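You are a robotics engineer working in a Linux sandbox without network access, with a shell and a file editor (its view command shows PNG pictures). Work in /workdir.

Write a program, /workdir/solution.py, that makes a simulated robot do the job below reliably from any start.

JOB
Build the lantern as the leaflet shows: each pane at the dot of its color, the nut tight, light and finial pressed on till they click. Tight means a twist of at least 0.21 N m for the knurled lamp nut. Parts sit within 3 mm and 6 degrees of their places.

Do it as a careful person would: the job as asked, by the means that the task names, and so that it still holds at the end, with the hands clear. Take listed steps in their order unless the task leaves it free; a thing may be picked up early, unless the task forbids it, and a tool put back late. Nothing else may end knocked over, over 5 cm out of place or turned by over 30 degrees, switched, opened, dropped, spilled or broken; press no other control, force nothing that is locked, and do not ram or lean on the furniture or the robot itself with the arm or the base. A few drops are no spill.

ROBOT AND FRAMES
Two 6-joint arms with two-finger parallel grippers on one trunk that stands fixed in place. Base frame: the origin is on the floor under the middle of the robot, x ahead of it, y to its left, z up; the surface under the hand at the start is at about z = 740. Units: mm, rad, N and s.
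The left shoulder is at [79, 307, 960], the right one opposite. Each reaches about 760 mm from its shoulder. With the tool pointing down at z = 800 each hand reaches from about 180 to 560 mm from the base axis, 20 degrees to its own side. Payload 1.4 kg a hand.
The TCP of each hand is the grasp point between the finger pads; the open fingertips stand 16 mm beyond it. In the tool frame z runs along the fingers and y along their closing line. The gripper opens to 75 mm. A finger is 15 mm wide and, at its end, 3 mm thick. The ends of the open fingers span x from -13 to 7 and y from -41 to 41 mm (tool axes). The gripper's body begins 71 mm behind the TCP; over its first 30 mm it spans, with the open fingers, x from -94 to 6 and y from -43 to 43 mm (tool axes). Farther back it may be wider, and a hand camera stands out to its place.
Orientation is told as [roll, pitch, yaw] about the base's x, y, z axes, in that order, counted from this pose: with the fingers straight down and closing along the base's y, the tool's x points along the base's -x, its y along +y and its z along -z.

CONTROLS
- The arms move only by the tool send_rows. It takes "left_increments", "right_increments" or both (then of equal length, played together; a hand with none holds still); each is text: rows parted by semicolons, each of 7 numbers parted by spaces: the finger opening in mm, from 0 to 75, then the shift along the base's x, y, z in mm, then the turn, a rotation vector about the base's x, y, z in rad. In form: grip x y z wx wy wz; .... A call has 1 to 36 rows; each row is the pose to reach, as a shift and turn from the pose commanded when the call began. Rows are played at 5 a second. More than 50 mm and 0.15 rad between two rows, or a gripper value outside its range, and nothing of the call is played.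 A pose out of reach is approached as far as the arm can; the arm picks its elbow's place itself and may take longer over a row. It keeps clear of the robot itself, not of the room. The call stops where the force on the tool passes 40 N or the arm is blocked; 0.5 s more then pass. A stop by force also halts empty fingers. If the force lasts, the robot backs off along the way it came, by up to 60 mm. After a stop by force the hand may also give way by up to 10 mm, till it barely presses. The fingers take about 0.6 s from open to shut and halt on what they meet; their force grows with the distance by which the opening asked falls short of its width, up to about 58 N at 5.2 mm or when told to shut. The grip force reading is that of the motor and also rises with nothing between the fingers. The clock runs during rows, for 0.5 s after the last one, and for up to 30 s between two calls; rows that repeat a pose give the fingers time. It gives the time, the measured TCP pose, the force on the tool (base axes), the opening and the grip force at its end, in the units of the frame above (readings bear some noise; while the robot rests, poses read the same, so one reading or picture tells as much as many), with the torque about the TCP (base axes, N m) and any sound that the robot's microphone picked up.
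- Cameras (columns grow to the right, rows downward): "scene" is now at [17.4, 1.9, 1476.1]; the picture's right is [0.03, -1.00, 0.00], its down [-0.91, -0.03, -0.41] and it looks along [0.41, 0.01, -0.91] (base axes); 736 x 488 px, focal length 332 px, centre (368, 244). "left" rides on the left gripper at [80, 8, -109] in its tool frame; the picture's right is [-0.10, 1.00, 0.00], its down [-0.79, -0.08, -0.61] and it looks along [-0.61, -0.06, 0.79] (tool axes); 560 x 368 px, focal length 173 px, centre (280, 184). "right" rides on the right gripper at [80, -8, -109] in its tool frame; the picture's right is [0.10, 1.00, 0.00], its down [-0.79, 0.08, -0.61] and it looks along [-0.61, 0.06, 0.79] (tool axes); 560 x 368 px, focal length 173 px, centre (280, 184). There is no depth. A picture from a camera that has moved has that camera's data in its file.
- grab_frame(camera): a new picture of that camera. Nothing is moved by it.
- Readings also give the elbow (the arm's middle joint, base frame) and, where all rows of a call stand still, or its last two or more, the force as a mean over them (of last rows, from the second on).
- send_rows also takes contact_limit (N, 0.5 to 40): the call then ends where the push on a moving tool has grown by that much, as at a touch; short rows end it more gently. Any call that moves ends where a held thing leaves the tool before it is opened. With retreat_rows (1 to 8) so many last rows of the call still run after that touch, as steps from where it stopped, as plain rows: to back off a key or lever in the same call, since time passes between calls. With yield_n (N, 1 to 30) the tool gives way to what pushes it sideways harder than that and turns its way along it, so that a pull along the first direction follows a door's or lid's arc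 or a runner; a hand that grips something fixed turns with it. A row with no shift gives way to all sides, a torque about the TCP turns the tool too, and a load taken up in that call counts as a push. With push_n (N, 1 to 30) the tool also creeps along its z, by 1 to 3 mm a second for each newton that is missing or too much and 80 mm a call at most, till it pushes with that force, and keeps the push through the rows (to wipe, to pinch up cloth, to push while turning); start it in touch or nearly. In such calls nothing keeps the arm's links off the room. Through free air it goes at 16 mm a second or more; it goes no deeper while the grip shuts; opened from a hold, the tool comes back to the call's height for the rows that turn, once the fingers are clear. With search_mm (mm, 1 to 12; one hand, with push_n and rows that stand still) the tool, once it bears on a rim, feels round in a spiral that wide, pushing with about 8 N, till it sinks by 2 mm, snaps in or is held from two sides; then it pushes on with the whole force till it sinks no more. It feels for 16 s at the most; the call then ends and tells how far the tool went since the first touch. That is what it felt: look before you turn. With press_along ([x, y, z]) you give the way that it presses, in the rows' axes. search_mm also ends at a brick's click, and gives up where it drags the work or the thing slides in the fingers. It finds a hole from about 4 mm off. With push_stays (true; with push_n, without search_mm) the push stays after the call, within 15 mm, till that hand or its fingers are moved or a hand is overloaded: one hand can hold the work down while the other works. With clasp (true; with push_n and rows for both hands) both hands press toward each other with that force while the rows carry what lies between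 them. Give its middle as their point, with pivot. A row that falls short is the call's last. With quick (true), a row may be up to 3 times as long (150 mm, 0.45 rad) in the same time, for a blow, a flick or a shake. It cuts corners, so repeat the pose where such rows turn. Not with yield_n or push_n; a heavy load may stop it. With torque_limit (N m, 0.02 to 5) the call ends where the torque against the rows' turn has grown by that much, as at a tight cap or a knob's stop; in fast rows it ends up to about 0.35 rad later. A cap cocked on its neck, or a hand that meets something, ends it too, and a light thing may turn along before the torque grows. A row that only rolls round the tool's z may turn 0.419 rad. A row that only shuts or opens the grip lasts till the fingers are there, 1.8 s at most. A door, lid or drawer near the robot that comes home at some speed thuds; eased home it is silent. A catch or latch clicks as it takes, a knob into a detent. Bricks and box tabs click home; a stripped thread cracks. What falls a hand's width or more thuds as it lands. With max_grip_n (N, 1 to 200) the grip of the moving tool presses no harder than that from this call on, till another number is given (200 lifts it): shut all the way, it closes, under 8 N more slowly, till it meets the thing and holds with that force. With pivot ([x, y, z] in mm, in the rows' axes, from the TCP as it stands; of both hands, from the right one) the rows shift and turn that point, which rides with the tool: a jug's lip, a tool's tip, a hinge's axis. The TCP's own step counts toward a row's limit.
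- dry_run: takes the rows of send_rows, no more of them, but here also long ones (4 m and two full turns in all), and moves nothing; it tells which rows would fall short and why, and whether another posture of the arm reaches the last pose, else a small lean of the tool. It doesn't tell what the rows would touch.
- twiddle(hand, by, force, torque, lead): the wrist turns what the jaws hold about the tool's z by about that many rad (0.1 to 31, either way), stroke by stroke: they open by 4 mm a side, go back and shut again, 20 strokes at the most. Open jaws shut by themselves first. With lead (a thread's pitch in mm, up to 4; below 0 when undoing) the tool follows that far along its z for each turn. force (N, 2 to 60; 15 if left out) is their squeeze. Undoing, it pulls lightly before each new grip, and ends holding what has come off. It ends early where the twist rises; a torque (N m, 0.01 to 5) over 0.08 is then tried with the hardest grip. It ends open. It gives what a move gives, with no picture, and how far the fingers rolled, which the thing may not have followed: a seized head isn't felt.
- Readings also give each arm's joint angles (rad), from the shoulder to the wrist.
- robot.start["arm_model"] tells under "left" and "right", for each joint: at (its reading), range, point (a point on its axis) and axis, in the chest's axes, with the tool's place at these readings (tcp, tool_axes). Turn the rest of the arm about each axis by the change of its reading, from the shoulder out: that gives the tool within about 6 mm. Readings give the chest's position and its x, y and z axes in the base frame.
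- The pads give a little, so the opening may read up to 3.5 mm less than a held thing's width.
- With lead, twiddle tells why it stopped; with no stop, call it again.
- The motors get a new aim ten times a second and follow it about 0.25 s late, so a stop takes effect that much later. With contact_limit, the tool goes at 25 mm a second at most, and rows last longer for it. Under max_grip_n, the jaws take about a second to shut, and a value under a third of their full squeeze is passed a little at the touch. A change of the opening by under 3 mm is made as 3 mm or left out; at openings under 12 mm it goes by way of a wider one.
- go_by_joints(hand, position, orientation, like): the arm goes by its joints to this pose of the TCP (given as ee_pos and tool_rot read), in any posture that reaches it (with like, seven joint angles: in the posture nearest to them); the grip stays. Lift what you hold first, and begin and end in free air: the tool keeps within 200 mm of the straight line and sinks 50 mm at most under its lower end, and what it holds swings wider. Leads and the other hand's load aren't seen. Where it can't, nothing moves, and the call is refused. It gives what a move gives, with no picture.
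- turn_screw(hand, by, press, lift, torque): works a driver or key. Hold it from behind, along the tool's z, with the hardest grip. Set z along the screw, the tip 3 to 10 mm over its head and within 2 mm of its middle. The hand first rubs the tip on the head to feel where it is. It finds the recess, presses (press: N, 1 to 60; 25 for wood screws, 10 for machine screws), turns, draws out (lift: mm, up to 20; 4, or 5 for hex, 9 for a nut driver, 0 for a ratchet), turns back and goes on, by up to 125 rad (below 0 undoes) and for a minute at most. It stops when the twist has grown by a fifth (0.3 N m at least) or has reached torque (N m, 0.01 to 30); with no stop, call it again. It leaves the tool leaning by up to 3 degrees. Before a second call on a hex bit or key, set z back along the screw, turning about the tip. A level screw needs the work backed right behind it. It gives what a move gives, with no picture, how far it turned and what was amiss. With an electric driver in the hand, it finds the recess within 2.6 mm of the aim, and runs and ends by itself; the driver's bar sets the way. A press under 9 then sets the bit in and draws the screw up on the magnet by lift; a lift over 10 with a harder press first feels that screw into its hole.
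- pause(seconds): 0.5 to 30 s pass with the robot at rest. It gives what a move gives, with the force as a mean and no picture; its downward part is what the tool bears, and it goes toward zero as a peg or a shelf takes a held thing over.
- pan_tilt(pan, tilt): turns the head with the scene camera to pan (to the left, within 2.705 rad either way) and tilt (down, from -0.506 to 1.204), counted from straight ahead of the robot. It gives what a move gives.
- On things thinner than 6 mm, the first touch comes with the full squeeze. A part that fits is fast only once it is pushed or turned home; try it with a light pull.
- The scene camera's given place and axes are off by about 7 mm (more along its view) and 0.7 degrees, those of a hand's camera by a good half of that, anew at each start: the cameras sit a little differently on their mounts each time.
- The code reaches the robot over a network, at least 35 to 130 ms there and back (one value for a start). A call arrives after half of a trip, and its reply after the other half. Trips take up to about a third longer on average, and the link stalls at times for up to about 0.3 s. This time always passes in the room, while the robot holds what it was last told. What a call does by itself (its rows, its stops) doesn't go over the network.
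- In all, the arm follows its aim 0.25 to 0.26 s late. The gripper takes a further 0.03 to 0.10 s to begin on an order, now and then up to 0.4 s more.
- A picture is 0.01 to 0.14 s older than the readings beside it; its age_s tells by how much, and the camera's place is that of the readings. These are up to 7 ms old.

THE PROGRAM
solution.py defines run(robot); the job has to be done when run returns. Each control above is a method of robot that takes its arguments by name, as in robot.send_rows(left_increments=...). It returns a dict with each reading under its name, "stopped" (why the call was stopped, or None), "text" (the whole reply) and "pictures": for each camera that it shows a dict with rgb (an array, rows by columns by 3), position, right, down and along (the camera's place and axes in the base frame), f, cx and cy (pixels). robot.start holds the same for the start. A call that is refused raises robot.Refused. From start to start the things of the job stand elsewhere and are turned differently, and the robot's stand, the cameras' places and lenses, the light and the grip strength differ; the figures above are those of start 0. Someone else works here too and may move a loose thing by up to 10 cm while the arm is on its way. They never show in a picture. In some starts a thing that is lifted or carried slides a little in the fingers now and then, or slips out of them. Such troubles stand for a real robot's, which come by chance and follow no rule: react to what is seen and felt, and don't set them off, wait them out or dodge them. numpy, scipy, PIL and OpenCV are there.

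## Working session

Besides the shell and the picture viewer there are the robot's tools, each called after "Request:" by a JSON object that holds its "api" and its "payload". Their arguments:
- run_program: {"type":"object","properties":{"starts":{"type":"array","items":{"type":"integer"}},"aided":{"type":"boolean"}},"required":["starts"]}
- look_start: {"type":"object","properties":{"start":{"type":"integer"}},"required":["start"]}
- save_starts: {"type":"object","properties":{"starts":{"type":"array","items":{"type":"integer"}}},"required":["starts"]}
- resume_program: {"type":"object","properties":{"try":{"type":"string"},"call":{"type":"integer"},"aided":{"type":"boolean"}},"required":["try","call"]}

Start 0 reads:
clock: 0.0
left_ee_pos: [289.6, 411.3, 987.7]
left_tool_rot: [0.004, 0.012, 0.01]
left_wrist_force: [0.6, -0.5, 0.2]
left_ft_torque: [0.0, 0.03, 0.0]
left_finger_gap: 75.0
left_grip_force: 0.0
left_joint angles: [-0.384, 0.098, 0.0, 1.695, 1.358, 1.578, -0.374]
left_elbow: [101.9, 316.9, 1222.9]
right_ee_pos: [309.9, -245.4, 963.7]
right_tool_rot: [0.007, -0.004, 0.005]
right_wrist_force: [-0.6, -1.2, -0.1]
right_ft_torque: [0.02, 0.0, 0.0]
right_finger_gap: 75.0
right_grip_force: 0.0
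right_joint angles: [0.182, 0.098, 0.0, 1.785, 1.251, 1.564, 0.175]
right_elbow: [104.9, -292.0, 1223.1]
chest position: [0.2, 0.2, 960.1]
chest axes: [[1.0, 0.0, 0.0], [0.0, 1.0, 0.0], [0.0, 0.0, 1.0]]
head pan, tilt: [0.031, 1.143]
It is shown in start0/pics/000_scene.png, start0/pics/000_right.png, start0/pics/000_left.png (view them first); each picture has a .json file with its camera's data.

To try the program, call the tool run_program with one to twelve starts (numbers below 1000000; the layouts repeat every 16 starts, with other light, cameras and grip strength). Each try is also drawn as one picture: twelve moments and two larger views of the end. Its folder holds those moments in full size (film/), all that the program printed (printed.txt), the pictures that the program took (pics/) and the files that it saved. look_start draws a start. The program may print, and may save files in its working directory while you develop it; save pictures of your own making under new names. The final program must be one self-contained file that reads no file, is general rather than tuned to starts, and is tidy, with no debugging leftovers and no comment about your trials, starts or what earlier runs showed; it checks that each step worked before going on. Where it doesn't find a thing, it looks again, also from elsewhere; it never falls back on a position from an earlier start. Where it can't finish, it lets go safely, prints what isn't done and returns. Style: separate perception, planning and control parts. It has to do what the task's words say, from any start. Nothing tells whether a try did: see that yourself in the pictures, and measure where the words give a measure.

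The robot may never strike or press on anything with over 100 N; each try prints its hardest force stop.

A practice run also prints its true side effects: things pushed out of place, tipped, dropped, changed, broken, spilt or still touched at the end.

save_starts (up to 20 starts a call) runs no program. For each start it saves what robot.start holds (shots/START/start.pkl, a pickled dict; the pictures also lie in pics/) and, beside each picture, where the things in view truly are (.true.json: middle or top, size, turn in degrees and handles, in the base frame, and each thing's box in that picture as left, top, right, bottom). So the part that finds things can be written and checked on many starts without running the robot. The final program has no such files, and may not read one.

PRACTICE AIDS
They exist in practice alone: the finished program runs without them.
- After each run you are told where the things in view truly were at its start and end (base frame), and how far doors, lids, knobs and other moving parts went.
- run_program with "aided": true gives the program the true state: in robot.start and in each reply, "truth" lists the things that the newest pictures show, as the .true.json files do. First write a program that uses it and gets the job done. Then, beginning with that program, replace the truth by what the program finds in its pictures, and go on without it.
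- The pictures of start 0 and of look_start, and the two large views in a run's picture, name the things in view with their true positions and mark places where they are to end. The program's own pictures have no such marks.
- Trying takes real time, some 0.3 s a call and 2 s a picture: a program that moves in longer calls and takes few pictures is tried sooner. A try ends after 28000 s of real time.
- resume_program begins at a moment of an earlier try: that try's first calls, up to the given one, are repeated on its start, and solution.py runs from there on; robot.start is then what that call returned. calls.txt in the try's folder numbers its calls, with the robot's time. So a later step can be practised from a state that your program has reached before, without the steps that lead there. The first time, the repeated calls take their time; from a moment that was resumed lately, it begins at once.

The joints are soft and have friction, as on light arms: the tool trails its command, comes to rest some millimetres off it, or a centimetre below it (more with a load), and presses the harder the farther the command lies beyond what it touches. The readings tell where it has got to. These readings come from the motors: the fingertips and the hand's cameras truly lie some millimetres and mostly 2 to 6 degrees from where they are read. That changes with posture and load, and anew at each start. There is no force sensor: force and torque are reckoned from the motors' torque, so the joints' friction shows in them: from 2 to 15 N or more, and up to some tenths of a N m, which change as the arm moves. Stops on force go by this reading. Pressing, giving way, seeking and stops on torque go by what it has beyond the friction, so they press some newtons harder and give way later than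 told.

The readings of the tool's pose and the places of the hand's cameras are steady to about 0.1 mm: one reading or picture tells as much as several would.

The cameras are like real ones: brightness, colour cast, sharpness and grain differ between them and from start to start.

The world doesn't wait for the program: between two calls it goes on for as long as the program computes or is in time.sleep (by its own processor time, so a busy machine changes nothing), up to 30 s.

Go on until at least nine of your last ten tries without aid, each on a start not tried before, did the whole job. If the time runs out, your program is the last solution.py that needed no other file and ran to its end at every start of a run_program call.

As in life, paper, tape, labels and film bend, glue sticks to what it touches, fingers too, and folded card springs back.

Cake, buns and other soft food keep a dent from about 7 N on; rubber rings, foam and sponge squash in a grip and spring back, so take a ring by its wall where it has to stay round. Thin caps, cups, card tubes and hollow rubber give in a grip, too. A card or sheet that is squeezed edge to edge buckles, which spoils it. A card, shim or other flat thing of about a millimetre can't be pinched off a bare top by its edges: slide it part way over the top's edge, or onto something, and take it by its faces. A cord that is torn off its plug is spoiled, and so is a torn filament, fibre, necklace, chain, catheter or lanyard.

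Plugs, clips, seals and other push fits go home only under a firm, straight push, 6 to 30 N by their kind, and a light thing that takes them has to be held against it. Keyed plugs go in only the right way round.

```bash
cd /workdir; ls -laR . | head -50; nproc; free -g; python3 -V; pip list 2>/dev/null | head -50
```

```text
.:
total 16
drwxr-xr-x  4 agent agent 4096 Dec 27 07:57 .
drwxr-xr-x 22 root  root  4096 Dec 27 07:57 ..
drwxr-xr-x  2 agent agent 4096 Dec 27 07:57 pics
drwxr-xr-x  3 agent agent 4096 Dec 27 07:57 start0

./pics:
total 8
drwxr-xr-x 2 agent agent 4096 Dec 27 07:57 .
drwxr-xr-x 4 agent agent 4096 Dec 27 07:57 ..

./start0:
total 12
drwxr-xr-x 3 agent agent 4096 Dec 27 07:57 .
drwxr-xr-x 4 agent agent 4096 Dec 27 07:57 ..
drwxr-xr-x 2 agent agent 4096 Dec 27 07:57 pics

./start0/pics:
total 1180
drwxr-xr-x 2 agent agent   4096 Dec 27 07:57 .
drwxr-xr-x 3 agent agent   4096 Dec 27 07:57 ..
-rw-r--r-- 1 agent agent    195 Jan  1  1970 000_left.json
-rw-r--r-- 1 agent agent 309520 Jan  1  1970 000_left.png
-rw-r--r-- 1 agent agent    194 Jan  1  1970 000_right.json
-rw-r--r-- 1 agent agent 355436 Jan  1  1970 000_right.png
-rw-r--r-- 1 agent agent    191 Jan  1  1970 000_scene.json
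-rw-r--r-- 1 agent agent 520185 Jan  1  1970 000_scene.png
2
               total        used        free      shared  buff/cache   available
Mem:               3           0           3           0           0           3
Swap:              0           0           0
Python 3.13.15
```

View /workdir/start0/pics/000_scene.png

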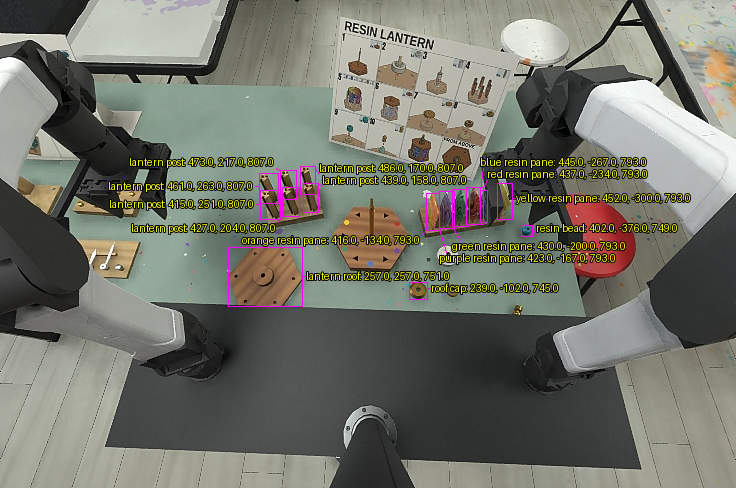

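View /workdir/start0/pics/000_right.png

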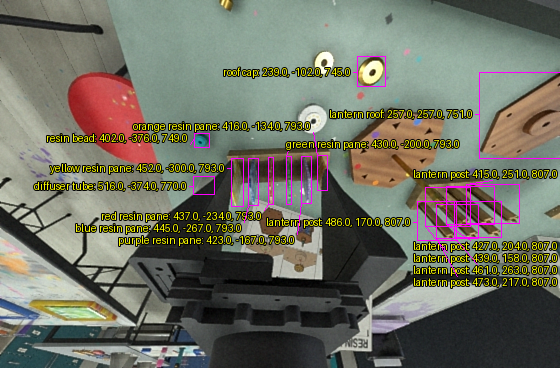

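View /workdir/start0/pics/000_left.png

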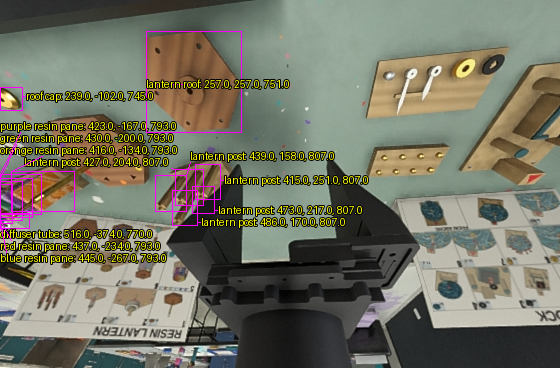

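Request:
{"api": "save_starts", "payload": {"starts": [0,1,2,3,4,5,6,7,8,9,10,11,12,13,14,15]}}

```text
shots/0: start.pkl, pics/000_scene.true.json, pics/000_right.true.json, pics/000_left.true.json
shots/1: start.pkl, pics/000_scene.true.json, pics/000_right.true.json, pics/000_left.true.json
shots/2: start.pkl, pics/000_scene.true.json, pics/000_right.true.json, pics/000_left.true.json
shots/3: start.pkl, pics/000_scene.true.json, pics/000_right.true.json, pics/000_left.true.json
shots/4: start.pkl, pics/000_scene.true.json, pics/000_right.true.json, pics/000_left.true.json
shots/5: start.pkl, pics/000_scene.true.json, pics/000_right.true.json, pics/000_left.true.json
shots/6: start.pkl, pics/000_scene.true.json, pics/000_right.true.json, pics/000_left.true.json
shots/7: start.pkl, pics/000_scene.true.json, pics/000_right.true.json, pics/000_left.true.json
shots/8: start.pkl, pics/000_scene.true.json, pics/000_right.true.json, pics/000_left.true.json
shots/9: start.pkl, pics/000_scene.true.json, pics/000_right.true.json, pics/000_left.true.json
shots/10: start.pkl, pics/000_scene.true.json, pics/000_right.true.json, pics/000_left.true.json
shots/11: start.pkl, pics/000_scene.true.json, pics/000_right.true.json, pics/000_left.true.json
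shots/12: start.pkl, pics/000_scene.true.json, pics/000_right.true.json, pics/000_left.true.json
shots/13: start.pkl, pics/000_scene.true.json, pics/000_right.true.json, pics/000_left.true.json
shots/14: start.pkl, pics/000_scene.true.json, pics/000_right.true.json, pics/000_left.true.json
shots/15: start.pkl, pics/000_scene.true.json, pics/000_right.true.json, pics/000_left.true.json
```

```bash
cd /workdir; cat start0/pics/*.json; python3 -c "
import numpy, scipy, cv2, PIL; print(numpy.__version__, scipy.__version__, cv2.__version__, PIL.__version__)"; python3 -c "import matplotlib; print(matplotlib.__version__)"; python3 -c "import sklearn"; python3 -c "import torch"; python3 -c "import numba"; which gcc g++ cc
```

```text
{"position": [210.8, 418.2, 1097.2], "right": [0.087, 0.9962, 0.0016], "down": [0.7953, -0.0704, 0.602], "along": [0.5999, -0.0511, -0.7985], "f": 173.2, "cx": 280.0, "cy": 184.0, "age_s": 0.038}{"position": [228.3, -254.3, 1071.9], "right": [-0.1034, 0.9946, 0.007], "down": [0.785, 0.0772, 0.6147], "along": [0.6109, 0.069, -0.7887], "f": 173.2, "cx": 280.0, "cy": 184.0, "age_s": 0.033}{"position": [17.4, 1.9, 1476.1], "right": [0.0311, -0.9995, 0.0], "down": [-0.9096, -0.0283, -0.4146], "along": [0.4144, 0.0129, -0.91], "f": 332.5, "cx": 368.0, "cy": 244.0, "age_s": 0.049}2.3.5 1.16.1 4.12.0 12.3.0Traceback (most recent call last):
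  File "<string>", line 1, in <module>
    import matplotlib; print(matplotlib.__version__)
    ^^^^^^^^^^^^^^^^^
ModuleNotFoundError: No module named 'matplotlib'
Traceback (most recent call last):
  File "<string>", line 1, in <module>
    import sklearn
ModuleNotFoundError: No module named 'sklearn'
Traceback (most recent call last):
  File "<string>", line 1, in <module>
    import torch
ModuleNotFoundError: No module named 'torch'
Traceback (most recent call last):
  File "<string>", line 1, in <module>
    import numba
ModuleNotFoundError: No module named 'numba'
which: no gcc in (/usr/local/sbin:/usr/local/bin:/usr/sbin:/usr/bin:/sbin:/bin)
which: no g++ in (/usr/local/sbin:/usr/local/bin:/usr/sbin:/usr/bin:/sbin:/bin)
which: no cc in (/usr/local/sbin:/usr/local/bin:/usr/sbin:/usr/bin:/sbin:/bin)
```

```bash
cd /workdir; ls -la shots/0 shots/0/pics; cat shots/0/pics/000_scene.true.json; echo; python3 -c "
import pickle
d=pickle.load(open('shots/0/start.pkl','rb'))
for k,v in d.items():
    if k=='pictures':
        for c,p in v.items(): print(c,{a:(b if a!='rgb' else b.shape) for a,b in p.items()})
    else: print(k,':',v)
"
```

```text
shots/0:
total 2280
drwxr-xr-x  3 agent agent    4096 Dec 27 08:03 .
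drwxr-xr-x 18 agent agent    4096 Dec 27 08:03 ..
drwxr-xr-x  2 agent agent    4096 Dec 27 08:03 pics
-rw-r--r--  1 agent agent 2318694 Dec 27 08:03 start.pkl

shots/0/pics:
total 1176
drwxr-xr-x 2 agent agent   4096 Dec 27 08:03 .
drwxr-xr-x 3 agent agent   4096 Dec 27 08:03 ..
-rw-r--r-- 1 agent agent    195 Jan  1  1970 000_left.json
-rw-r--r-- 1 agent agent 301700 Jan  1  1970 000_left.png
-rw-r--r-- 1 agent agent   2679 Jan  1  1970 000_left.true.json
-rw-r--r-- 1 agent agent    194 Jan  1  1970 000_right.json
-rw-r--r-- 1 agent agent 349762 Jan  1  1970 000_right.png
-rw-r--r-- 1 agent agent   2785 Jan  1  1970 000_right.true.json
-rw-r--r-- 1 agent agent    191 Jan  1  1970 000_scene.json
-rw-r--r-- 1 agent agent 512437 Jan  1  1970 000_scene.png
-rw-r--r-- 1 agent agent   2759 Jan  1  1970 000_scene.true.json
{"time_s": 0.0, "things": [{"name": "diffuser tube", "centre": [516.0, -374.0, 770.0], "size": [38.0, 38.0, 60.0], "yaw": 14.0, "tilt": 0, "foot_top_z": [740.0, 800.0]}, {"name": "lantern post", "centre": [415.0, 251.0, 807.0], "size": [19.0, 22.0, 120.0], "yaw": -75.0, "tilt": 0, "foot_top_z": [747.0, 867.0], "box": [260, 190, 280, 219]}, {"name": "lantern post", "centre": [427.0, 204.0, 807.0], "size": [19.0, 22.0, 120.0], "yaw": -75.0, "tilt": 0, "foot_top_z": [747.0, 867.0], "box": [282, 187, 299, 216]}, {"name": "lantern post", "centre": [439.0, 158.0, 807.0], "size": [19.0, 22.0, 120.0], "yaw": -75.0, "tilt": 0, "foot_top_z": [747.0, 867.0], "box": [303, 183, 318, 212]}, {"name": "lantern post", "centre": [461.0, 263.0, 807.0], "size": [19.0, 22.0, 120.0], "yaw": -75.0, "tilt": 0, "foot_top_z": [747.0, 867.0], "box": [259, 173, 278, 203]}, {"name": "lantern post", "centre": [473.0, 217.0, 807.0], "size": [19.0, 22.0, 120.0], "yaw": -75.0, "tilt": 0, "foot_top_z":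 [747.0, 867.0], "box": [280, 170, 296, 199]}, {"name": "lantern post", "centre": [486.0, 170.0, 807.0], "size": [19.0, 22.0, 120.0], "yaw": -75.0, "tilt": 0, "foot_top_z": [747.0, 867.0], "box": [300, 166, 315, 194]}, {"name": "red resin pane", "centre": [437.0, -234.0, 793.0], "size": [57.0, 4.0, 95.0], "yaw": 12.0, "tilt": 0, "foot_top_z": [746.0, 841.0], "box": [466, 187, 483, 224]}, {"name": "orange resin pane", "centre": [416.0, -134.0, 793.0], "size": [57.0, 4.0, 95.0], "yaw": 12.0, "tilt": 0, "foot_top_z": [746.0, 841.0], "box": [426, 193, 439, 230]}, {"name": "yellow resin pane", "centre": [452.0, -300.0, 793.0], "size": [57.0, 4.0, 95.0], "yaw": 12.0, "tilt": 0, "foot_top_z": [746.0, 841.0], "box": [497, 183, 512, 219]}, {"name": "green resin pane", "centre": [430.0, -200.0, 793.0], "size": [57.0, 4.0, 95.0], "yaw": 12.0, "tilt": 0, "foot_top_z": [746.0, 841.0], "box": [452, 189, 469, 226]}, {"name": "blue resin pane", "centre": [445.0, -267.0, 793.0], "size": [57.0, 4.0, 95.0], "yaw": 12.0, "tilt": 0, "foot_top_z": [746.0, 841.0], "box": [480, 190, 487, 222]}, {"name": "purple resin pane", "centre": [423.0, -167.0, 793.0], "size": [57.0, 4.0, 95.0], "yaw": 12.0, "tilt": 0, "foot_top_z": [746.0, 841.0], "box": [439, 191, 454, 228]}, {"name": "lantern roof", "centre": [257.0, 257.0, 751.0], "size": [176.0, 152.0, 22.0], "yaw": -31.0, "tilt": 0, "foot_top_z": [740.0, 762.0], "box": [228, 247, 302, 306]}, {"name": "roof cap", "centre": [239.0, -102.0, 745.0], "size": [40.0, 40.0, 10.0], "yaw": -145.0, "tilt": 0, "foot_top_z": [740.0, 750.0], "box": [409, 282, 427, 299]}, {"name": "resin bead", "centre": [402.0, -376.0, 749.0], "size": [24.0, 24.0, 18.0], "yaw": -157.0, "tilt": 0, "foot_top_z": [740.0, 758.0], "box": [521, 225, 532, 236]}]}
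stopped : None
text : clock: 0.0
left_ee_pos: [289.6, 411.3, 987.7]
left_tool_rot: [0.004, 0.012, 0.01]
left_wrist_force: [0.6, -0.5, 0.2]
left_ft_torque: [0.0, 0.03, 0.0]
left_finger_gap: 75.0
left_grip_force: 0.0
left_joint angles: [-0.384, 0.098, 0.0, 1.695, 1.358, 1.578, -0.374]
left_elbow: [101.9, 316.9, 1222.9]
right_ee_pos: [309.9, -245.4, 963.7]
right_tool_rot: [0.007, -0.004, 0.005]
right_wrist_force: [-0.6, -1.2, -0.1]
right_ft_torque: [0.02, 0.0, 0.0]
right_finger_gap: 75.0
right_grip_force: 0.0
right_joint angles: [0.182, 0.098, 0.0, 1.785, 1.251, 1.564, 0.175]
right_elbow: [104.9, -292.0, 1223.1]
chest position: [0.2, 0.2, 960.1]
chest axes: [[1.0, 0.0, 0.0], [0.0, 1.0, 0.0], [0.0, 0.0, 1.0]]
head pan, tilt: [0.031, 1.143]
clock : 0.0
left_ee_pos : [289.6, 411.3, 987.7]
left_tool_rot : [0.004, 0.012, 0.01]
left_wrist_force : [0.6, -0.5, 0.2]
left_ft_torque : [0.0, 0.03, 0.0]
left_finger_gap : 75.0
left_grip_force : 0.0
left_joint angles : [-0.384, 0.098, 0.0, 1.695, 1.358, 1.578, -0.374]
left_elbow : [101.9, 316.9, 1222.9]
right_ee_pos : [309.9, -245.4, 963.7]
right_tool_rot : [0.007, -0.004, 0.005]
right_wrist_force : [-0.6, -1.2, -0.1]
right_ft_torque : [0.02, 0.0, 0.0]
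right_finger_gap : 75.0
right_grip_force : 0.0
right_joint angles : [0.182, 0.098, 0.0, 1.785, 1.251, 1.564, 0.175]
right_elbow : [104.9, -292.0, 1223.1]
chest position : [0.2, 0.2, 960.1]
chest axes : [[1.0, 0.0, 0.0], [0.0, 1.0, 0.0], [0.0, 0.0, 1.0]]
head pan, tilt : [0.031, 1.143]
scene {'position': array([  17.4,    1.9, 1476.1]), 'right': array([ 0.0311, -0.9995,  0.    ]), 'down': array([-0.9096, -0.0283, -0.4146]), 'along': array([ 0.4144,  0.0129, -0.91  ]), 'f': 332.5, 'cx': 368.0, 'cy': 244.0, 'age_s': 0.049, 'rgb': (488, 736, 3)}
right {'position': array([ 228.3, -254.3, 1071.9]), 'right': array([-0.1034,  0.9946,  0.007 ]), 'down': array([0.785 , 0.0772, 0.6147]), 'along': array([ 0.6109,  0.069 , -0.7887]), 'f': 173.2, 'cx': 280.0, 'cy': 184.0, 'age_s': 0.033, 'rgb': (368, 560, 3)}
left {'position': array([ 210.8,  418.2, 1097.2]), 'right': array([0.087 , 0.9962, 0.0016]), 'down': array([ 0.7953, -0.0704,  0.602 ]), 'along': array([ 0.5999, -0.0511, -0.7985]), 'f': 173.2, 'cx': 280.0, 'cy': 184.0, 'age_s': 0.038, 'rgb': (368, 560, 3)}
arm_model : {'left': {'at': [-0.38362, 0.09704, 0.0, 1.69524, 1.35856, 1.57813, -0.3735], 'range': [[-2.58309, 3.01942], [-1.53589, 2.05949], [0.0, 0.0], [0.03491, 3.05433], [-1.53589, 1.53589], [0.03491, 3.10669], [-2.05949, 2.05949]], 'point': [[60.0, 300.0, -40.9], [78.6, 307.5, 0.0], [78.6, 307.5, 0.0], [102.3, 317.0, 262.8], [336.1, 411.4, 267.5], [372.1, 426.0, 193.1], [335.1, 411.3, 158.2]], 'axis': [[0.0, 0.0, -1.0], [-0.3743, 0.9273, 0.0], [0.0, 0.0, 0.0], [-0.3743, 0.9273, 0.0], [-0.3743, 0.9273, 0.0], [0.9273, 0.3743, -0.0094], [0.0114, -0.0033, 0.9999]], 'slides': [False, False, False, False, False, False, False], 'tcp': [289.6, 411.3, 27.7], 'tool_axes': [[-0.9999, -0.0102, 0.0114], [-0.0101, 0.9999, 0.0034], [-0.0114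, 0.0033, -0.9999]]}, 'right': {'at': [0.18082, 0.09844, 0.0, 1.78617, 1.2521, 1.56382, 0.17506], 'range': [[-2.58309, 3.01942], [-1.53589, 2.05949], [0.0, 0.0], [0.03491, 3.05433], [-1.53589, 1.53589], [0.03491, 3.10669], [-2.05949, 2.05949]], 'point': [[60.0, -300.0, -40.9], [79.7, -296.4, 0.0], [79.7, -296.4, 0.0], [105.2, -291.7, 262.7], [352.7, -246.5, 244.2], [391.9, -239.3, 170.4], [353.1, -246.2, 134.9]], 'axis': [[0.0, 0.0, 1.0], [-0.1798, 0.9837, 0.0], [0.0, 0.0, 0.0], [-0.1798, 0.9837, 0.0], [-0.1798, 0.9837, 0.0], [-0.9837, -0.1798, -0.0049], [0.0036, 0.0077, -1.0]], 'slides': [False, False, False, False, False, False, False], 'tcp': [309.6, -245.4, 3.7], 'tool_axes': [[-1.0, -0.0058, -0.0036], [-0.0058, 1.0, 0.0077], [0.0036, 0.0077, -1.0]]}}
```

View /workdir/shots/0/pics/000_scene.png

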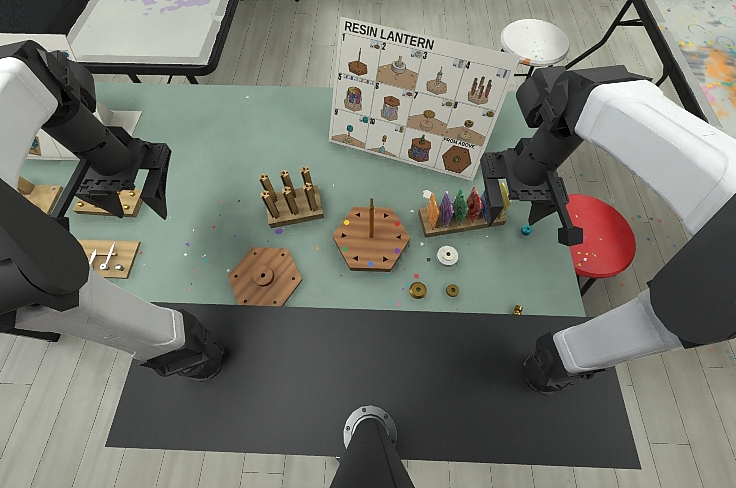

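```bash
cd /workdir; mkdir -p tmp; python3 -c "
from PIL import Image
im=Image.open('shots/0/pics/000_scene.png')
im.crop((320,5,530,190)).resize((1260,1110),Image.LANCZOS).save('tmp/leaf.png')
im.crop((220,150,560,325)).resize((1700,875),Image.LANCZOS).save('tmp/table.png')
for k in range(4):
    W=Image.new('RGB',(736*2,488*2))
    for i in range(4):
        W.paste(Image.open(f'shots/{k*4+i}/pics/000_scene.png'),((i%2)*736,(i//2)*488))
    W.save(f'tmp/m{k}.png')
"
```

```text
(no output)
```

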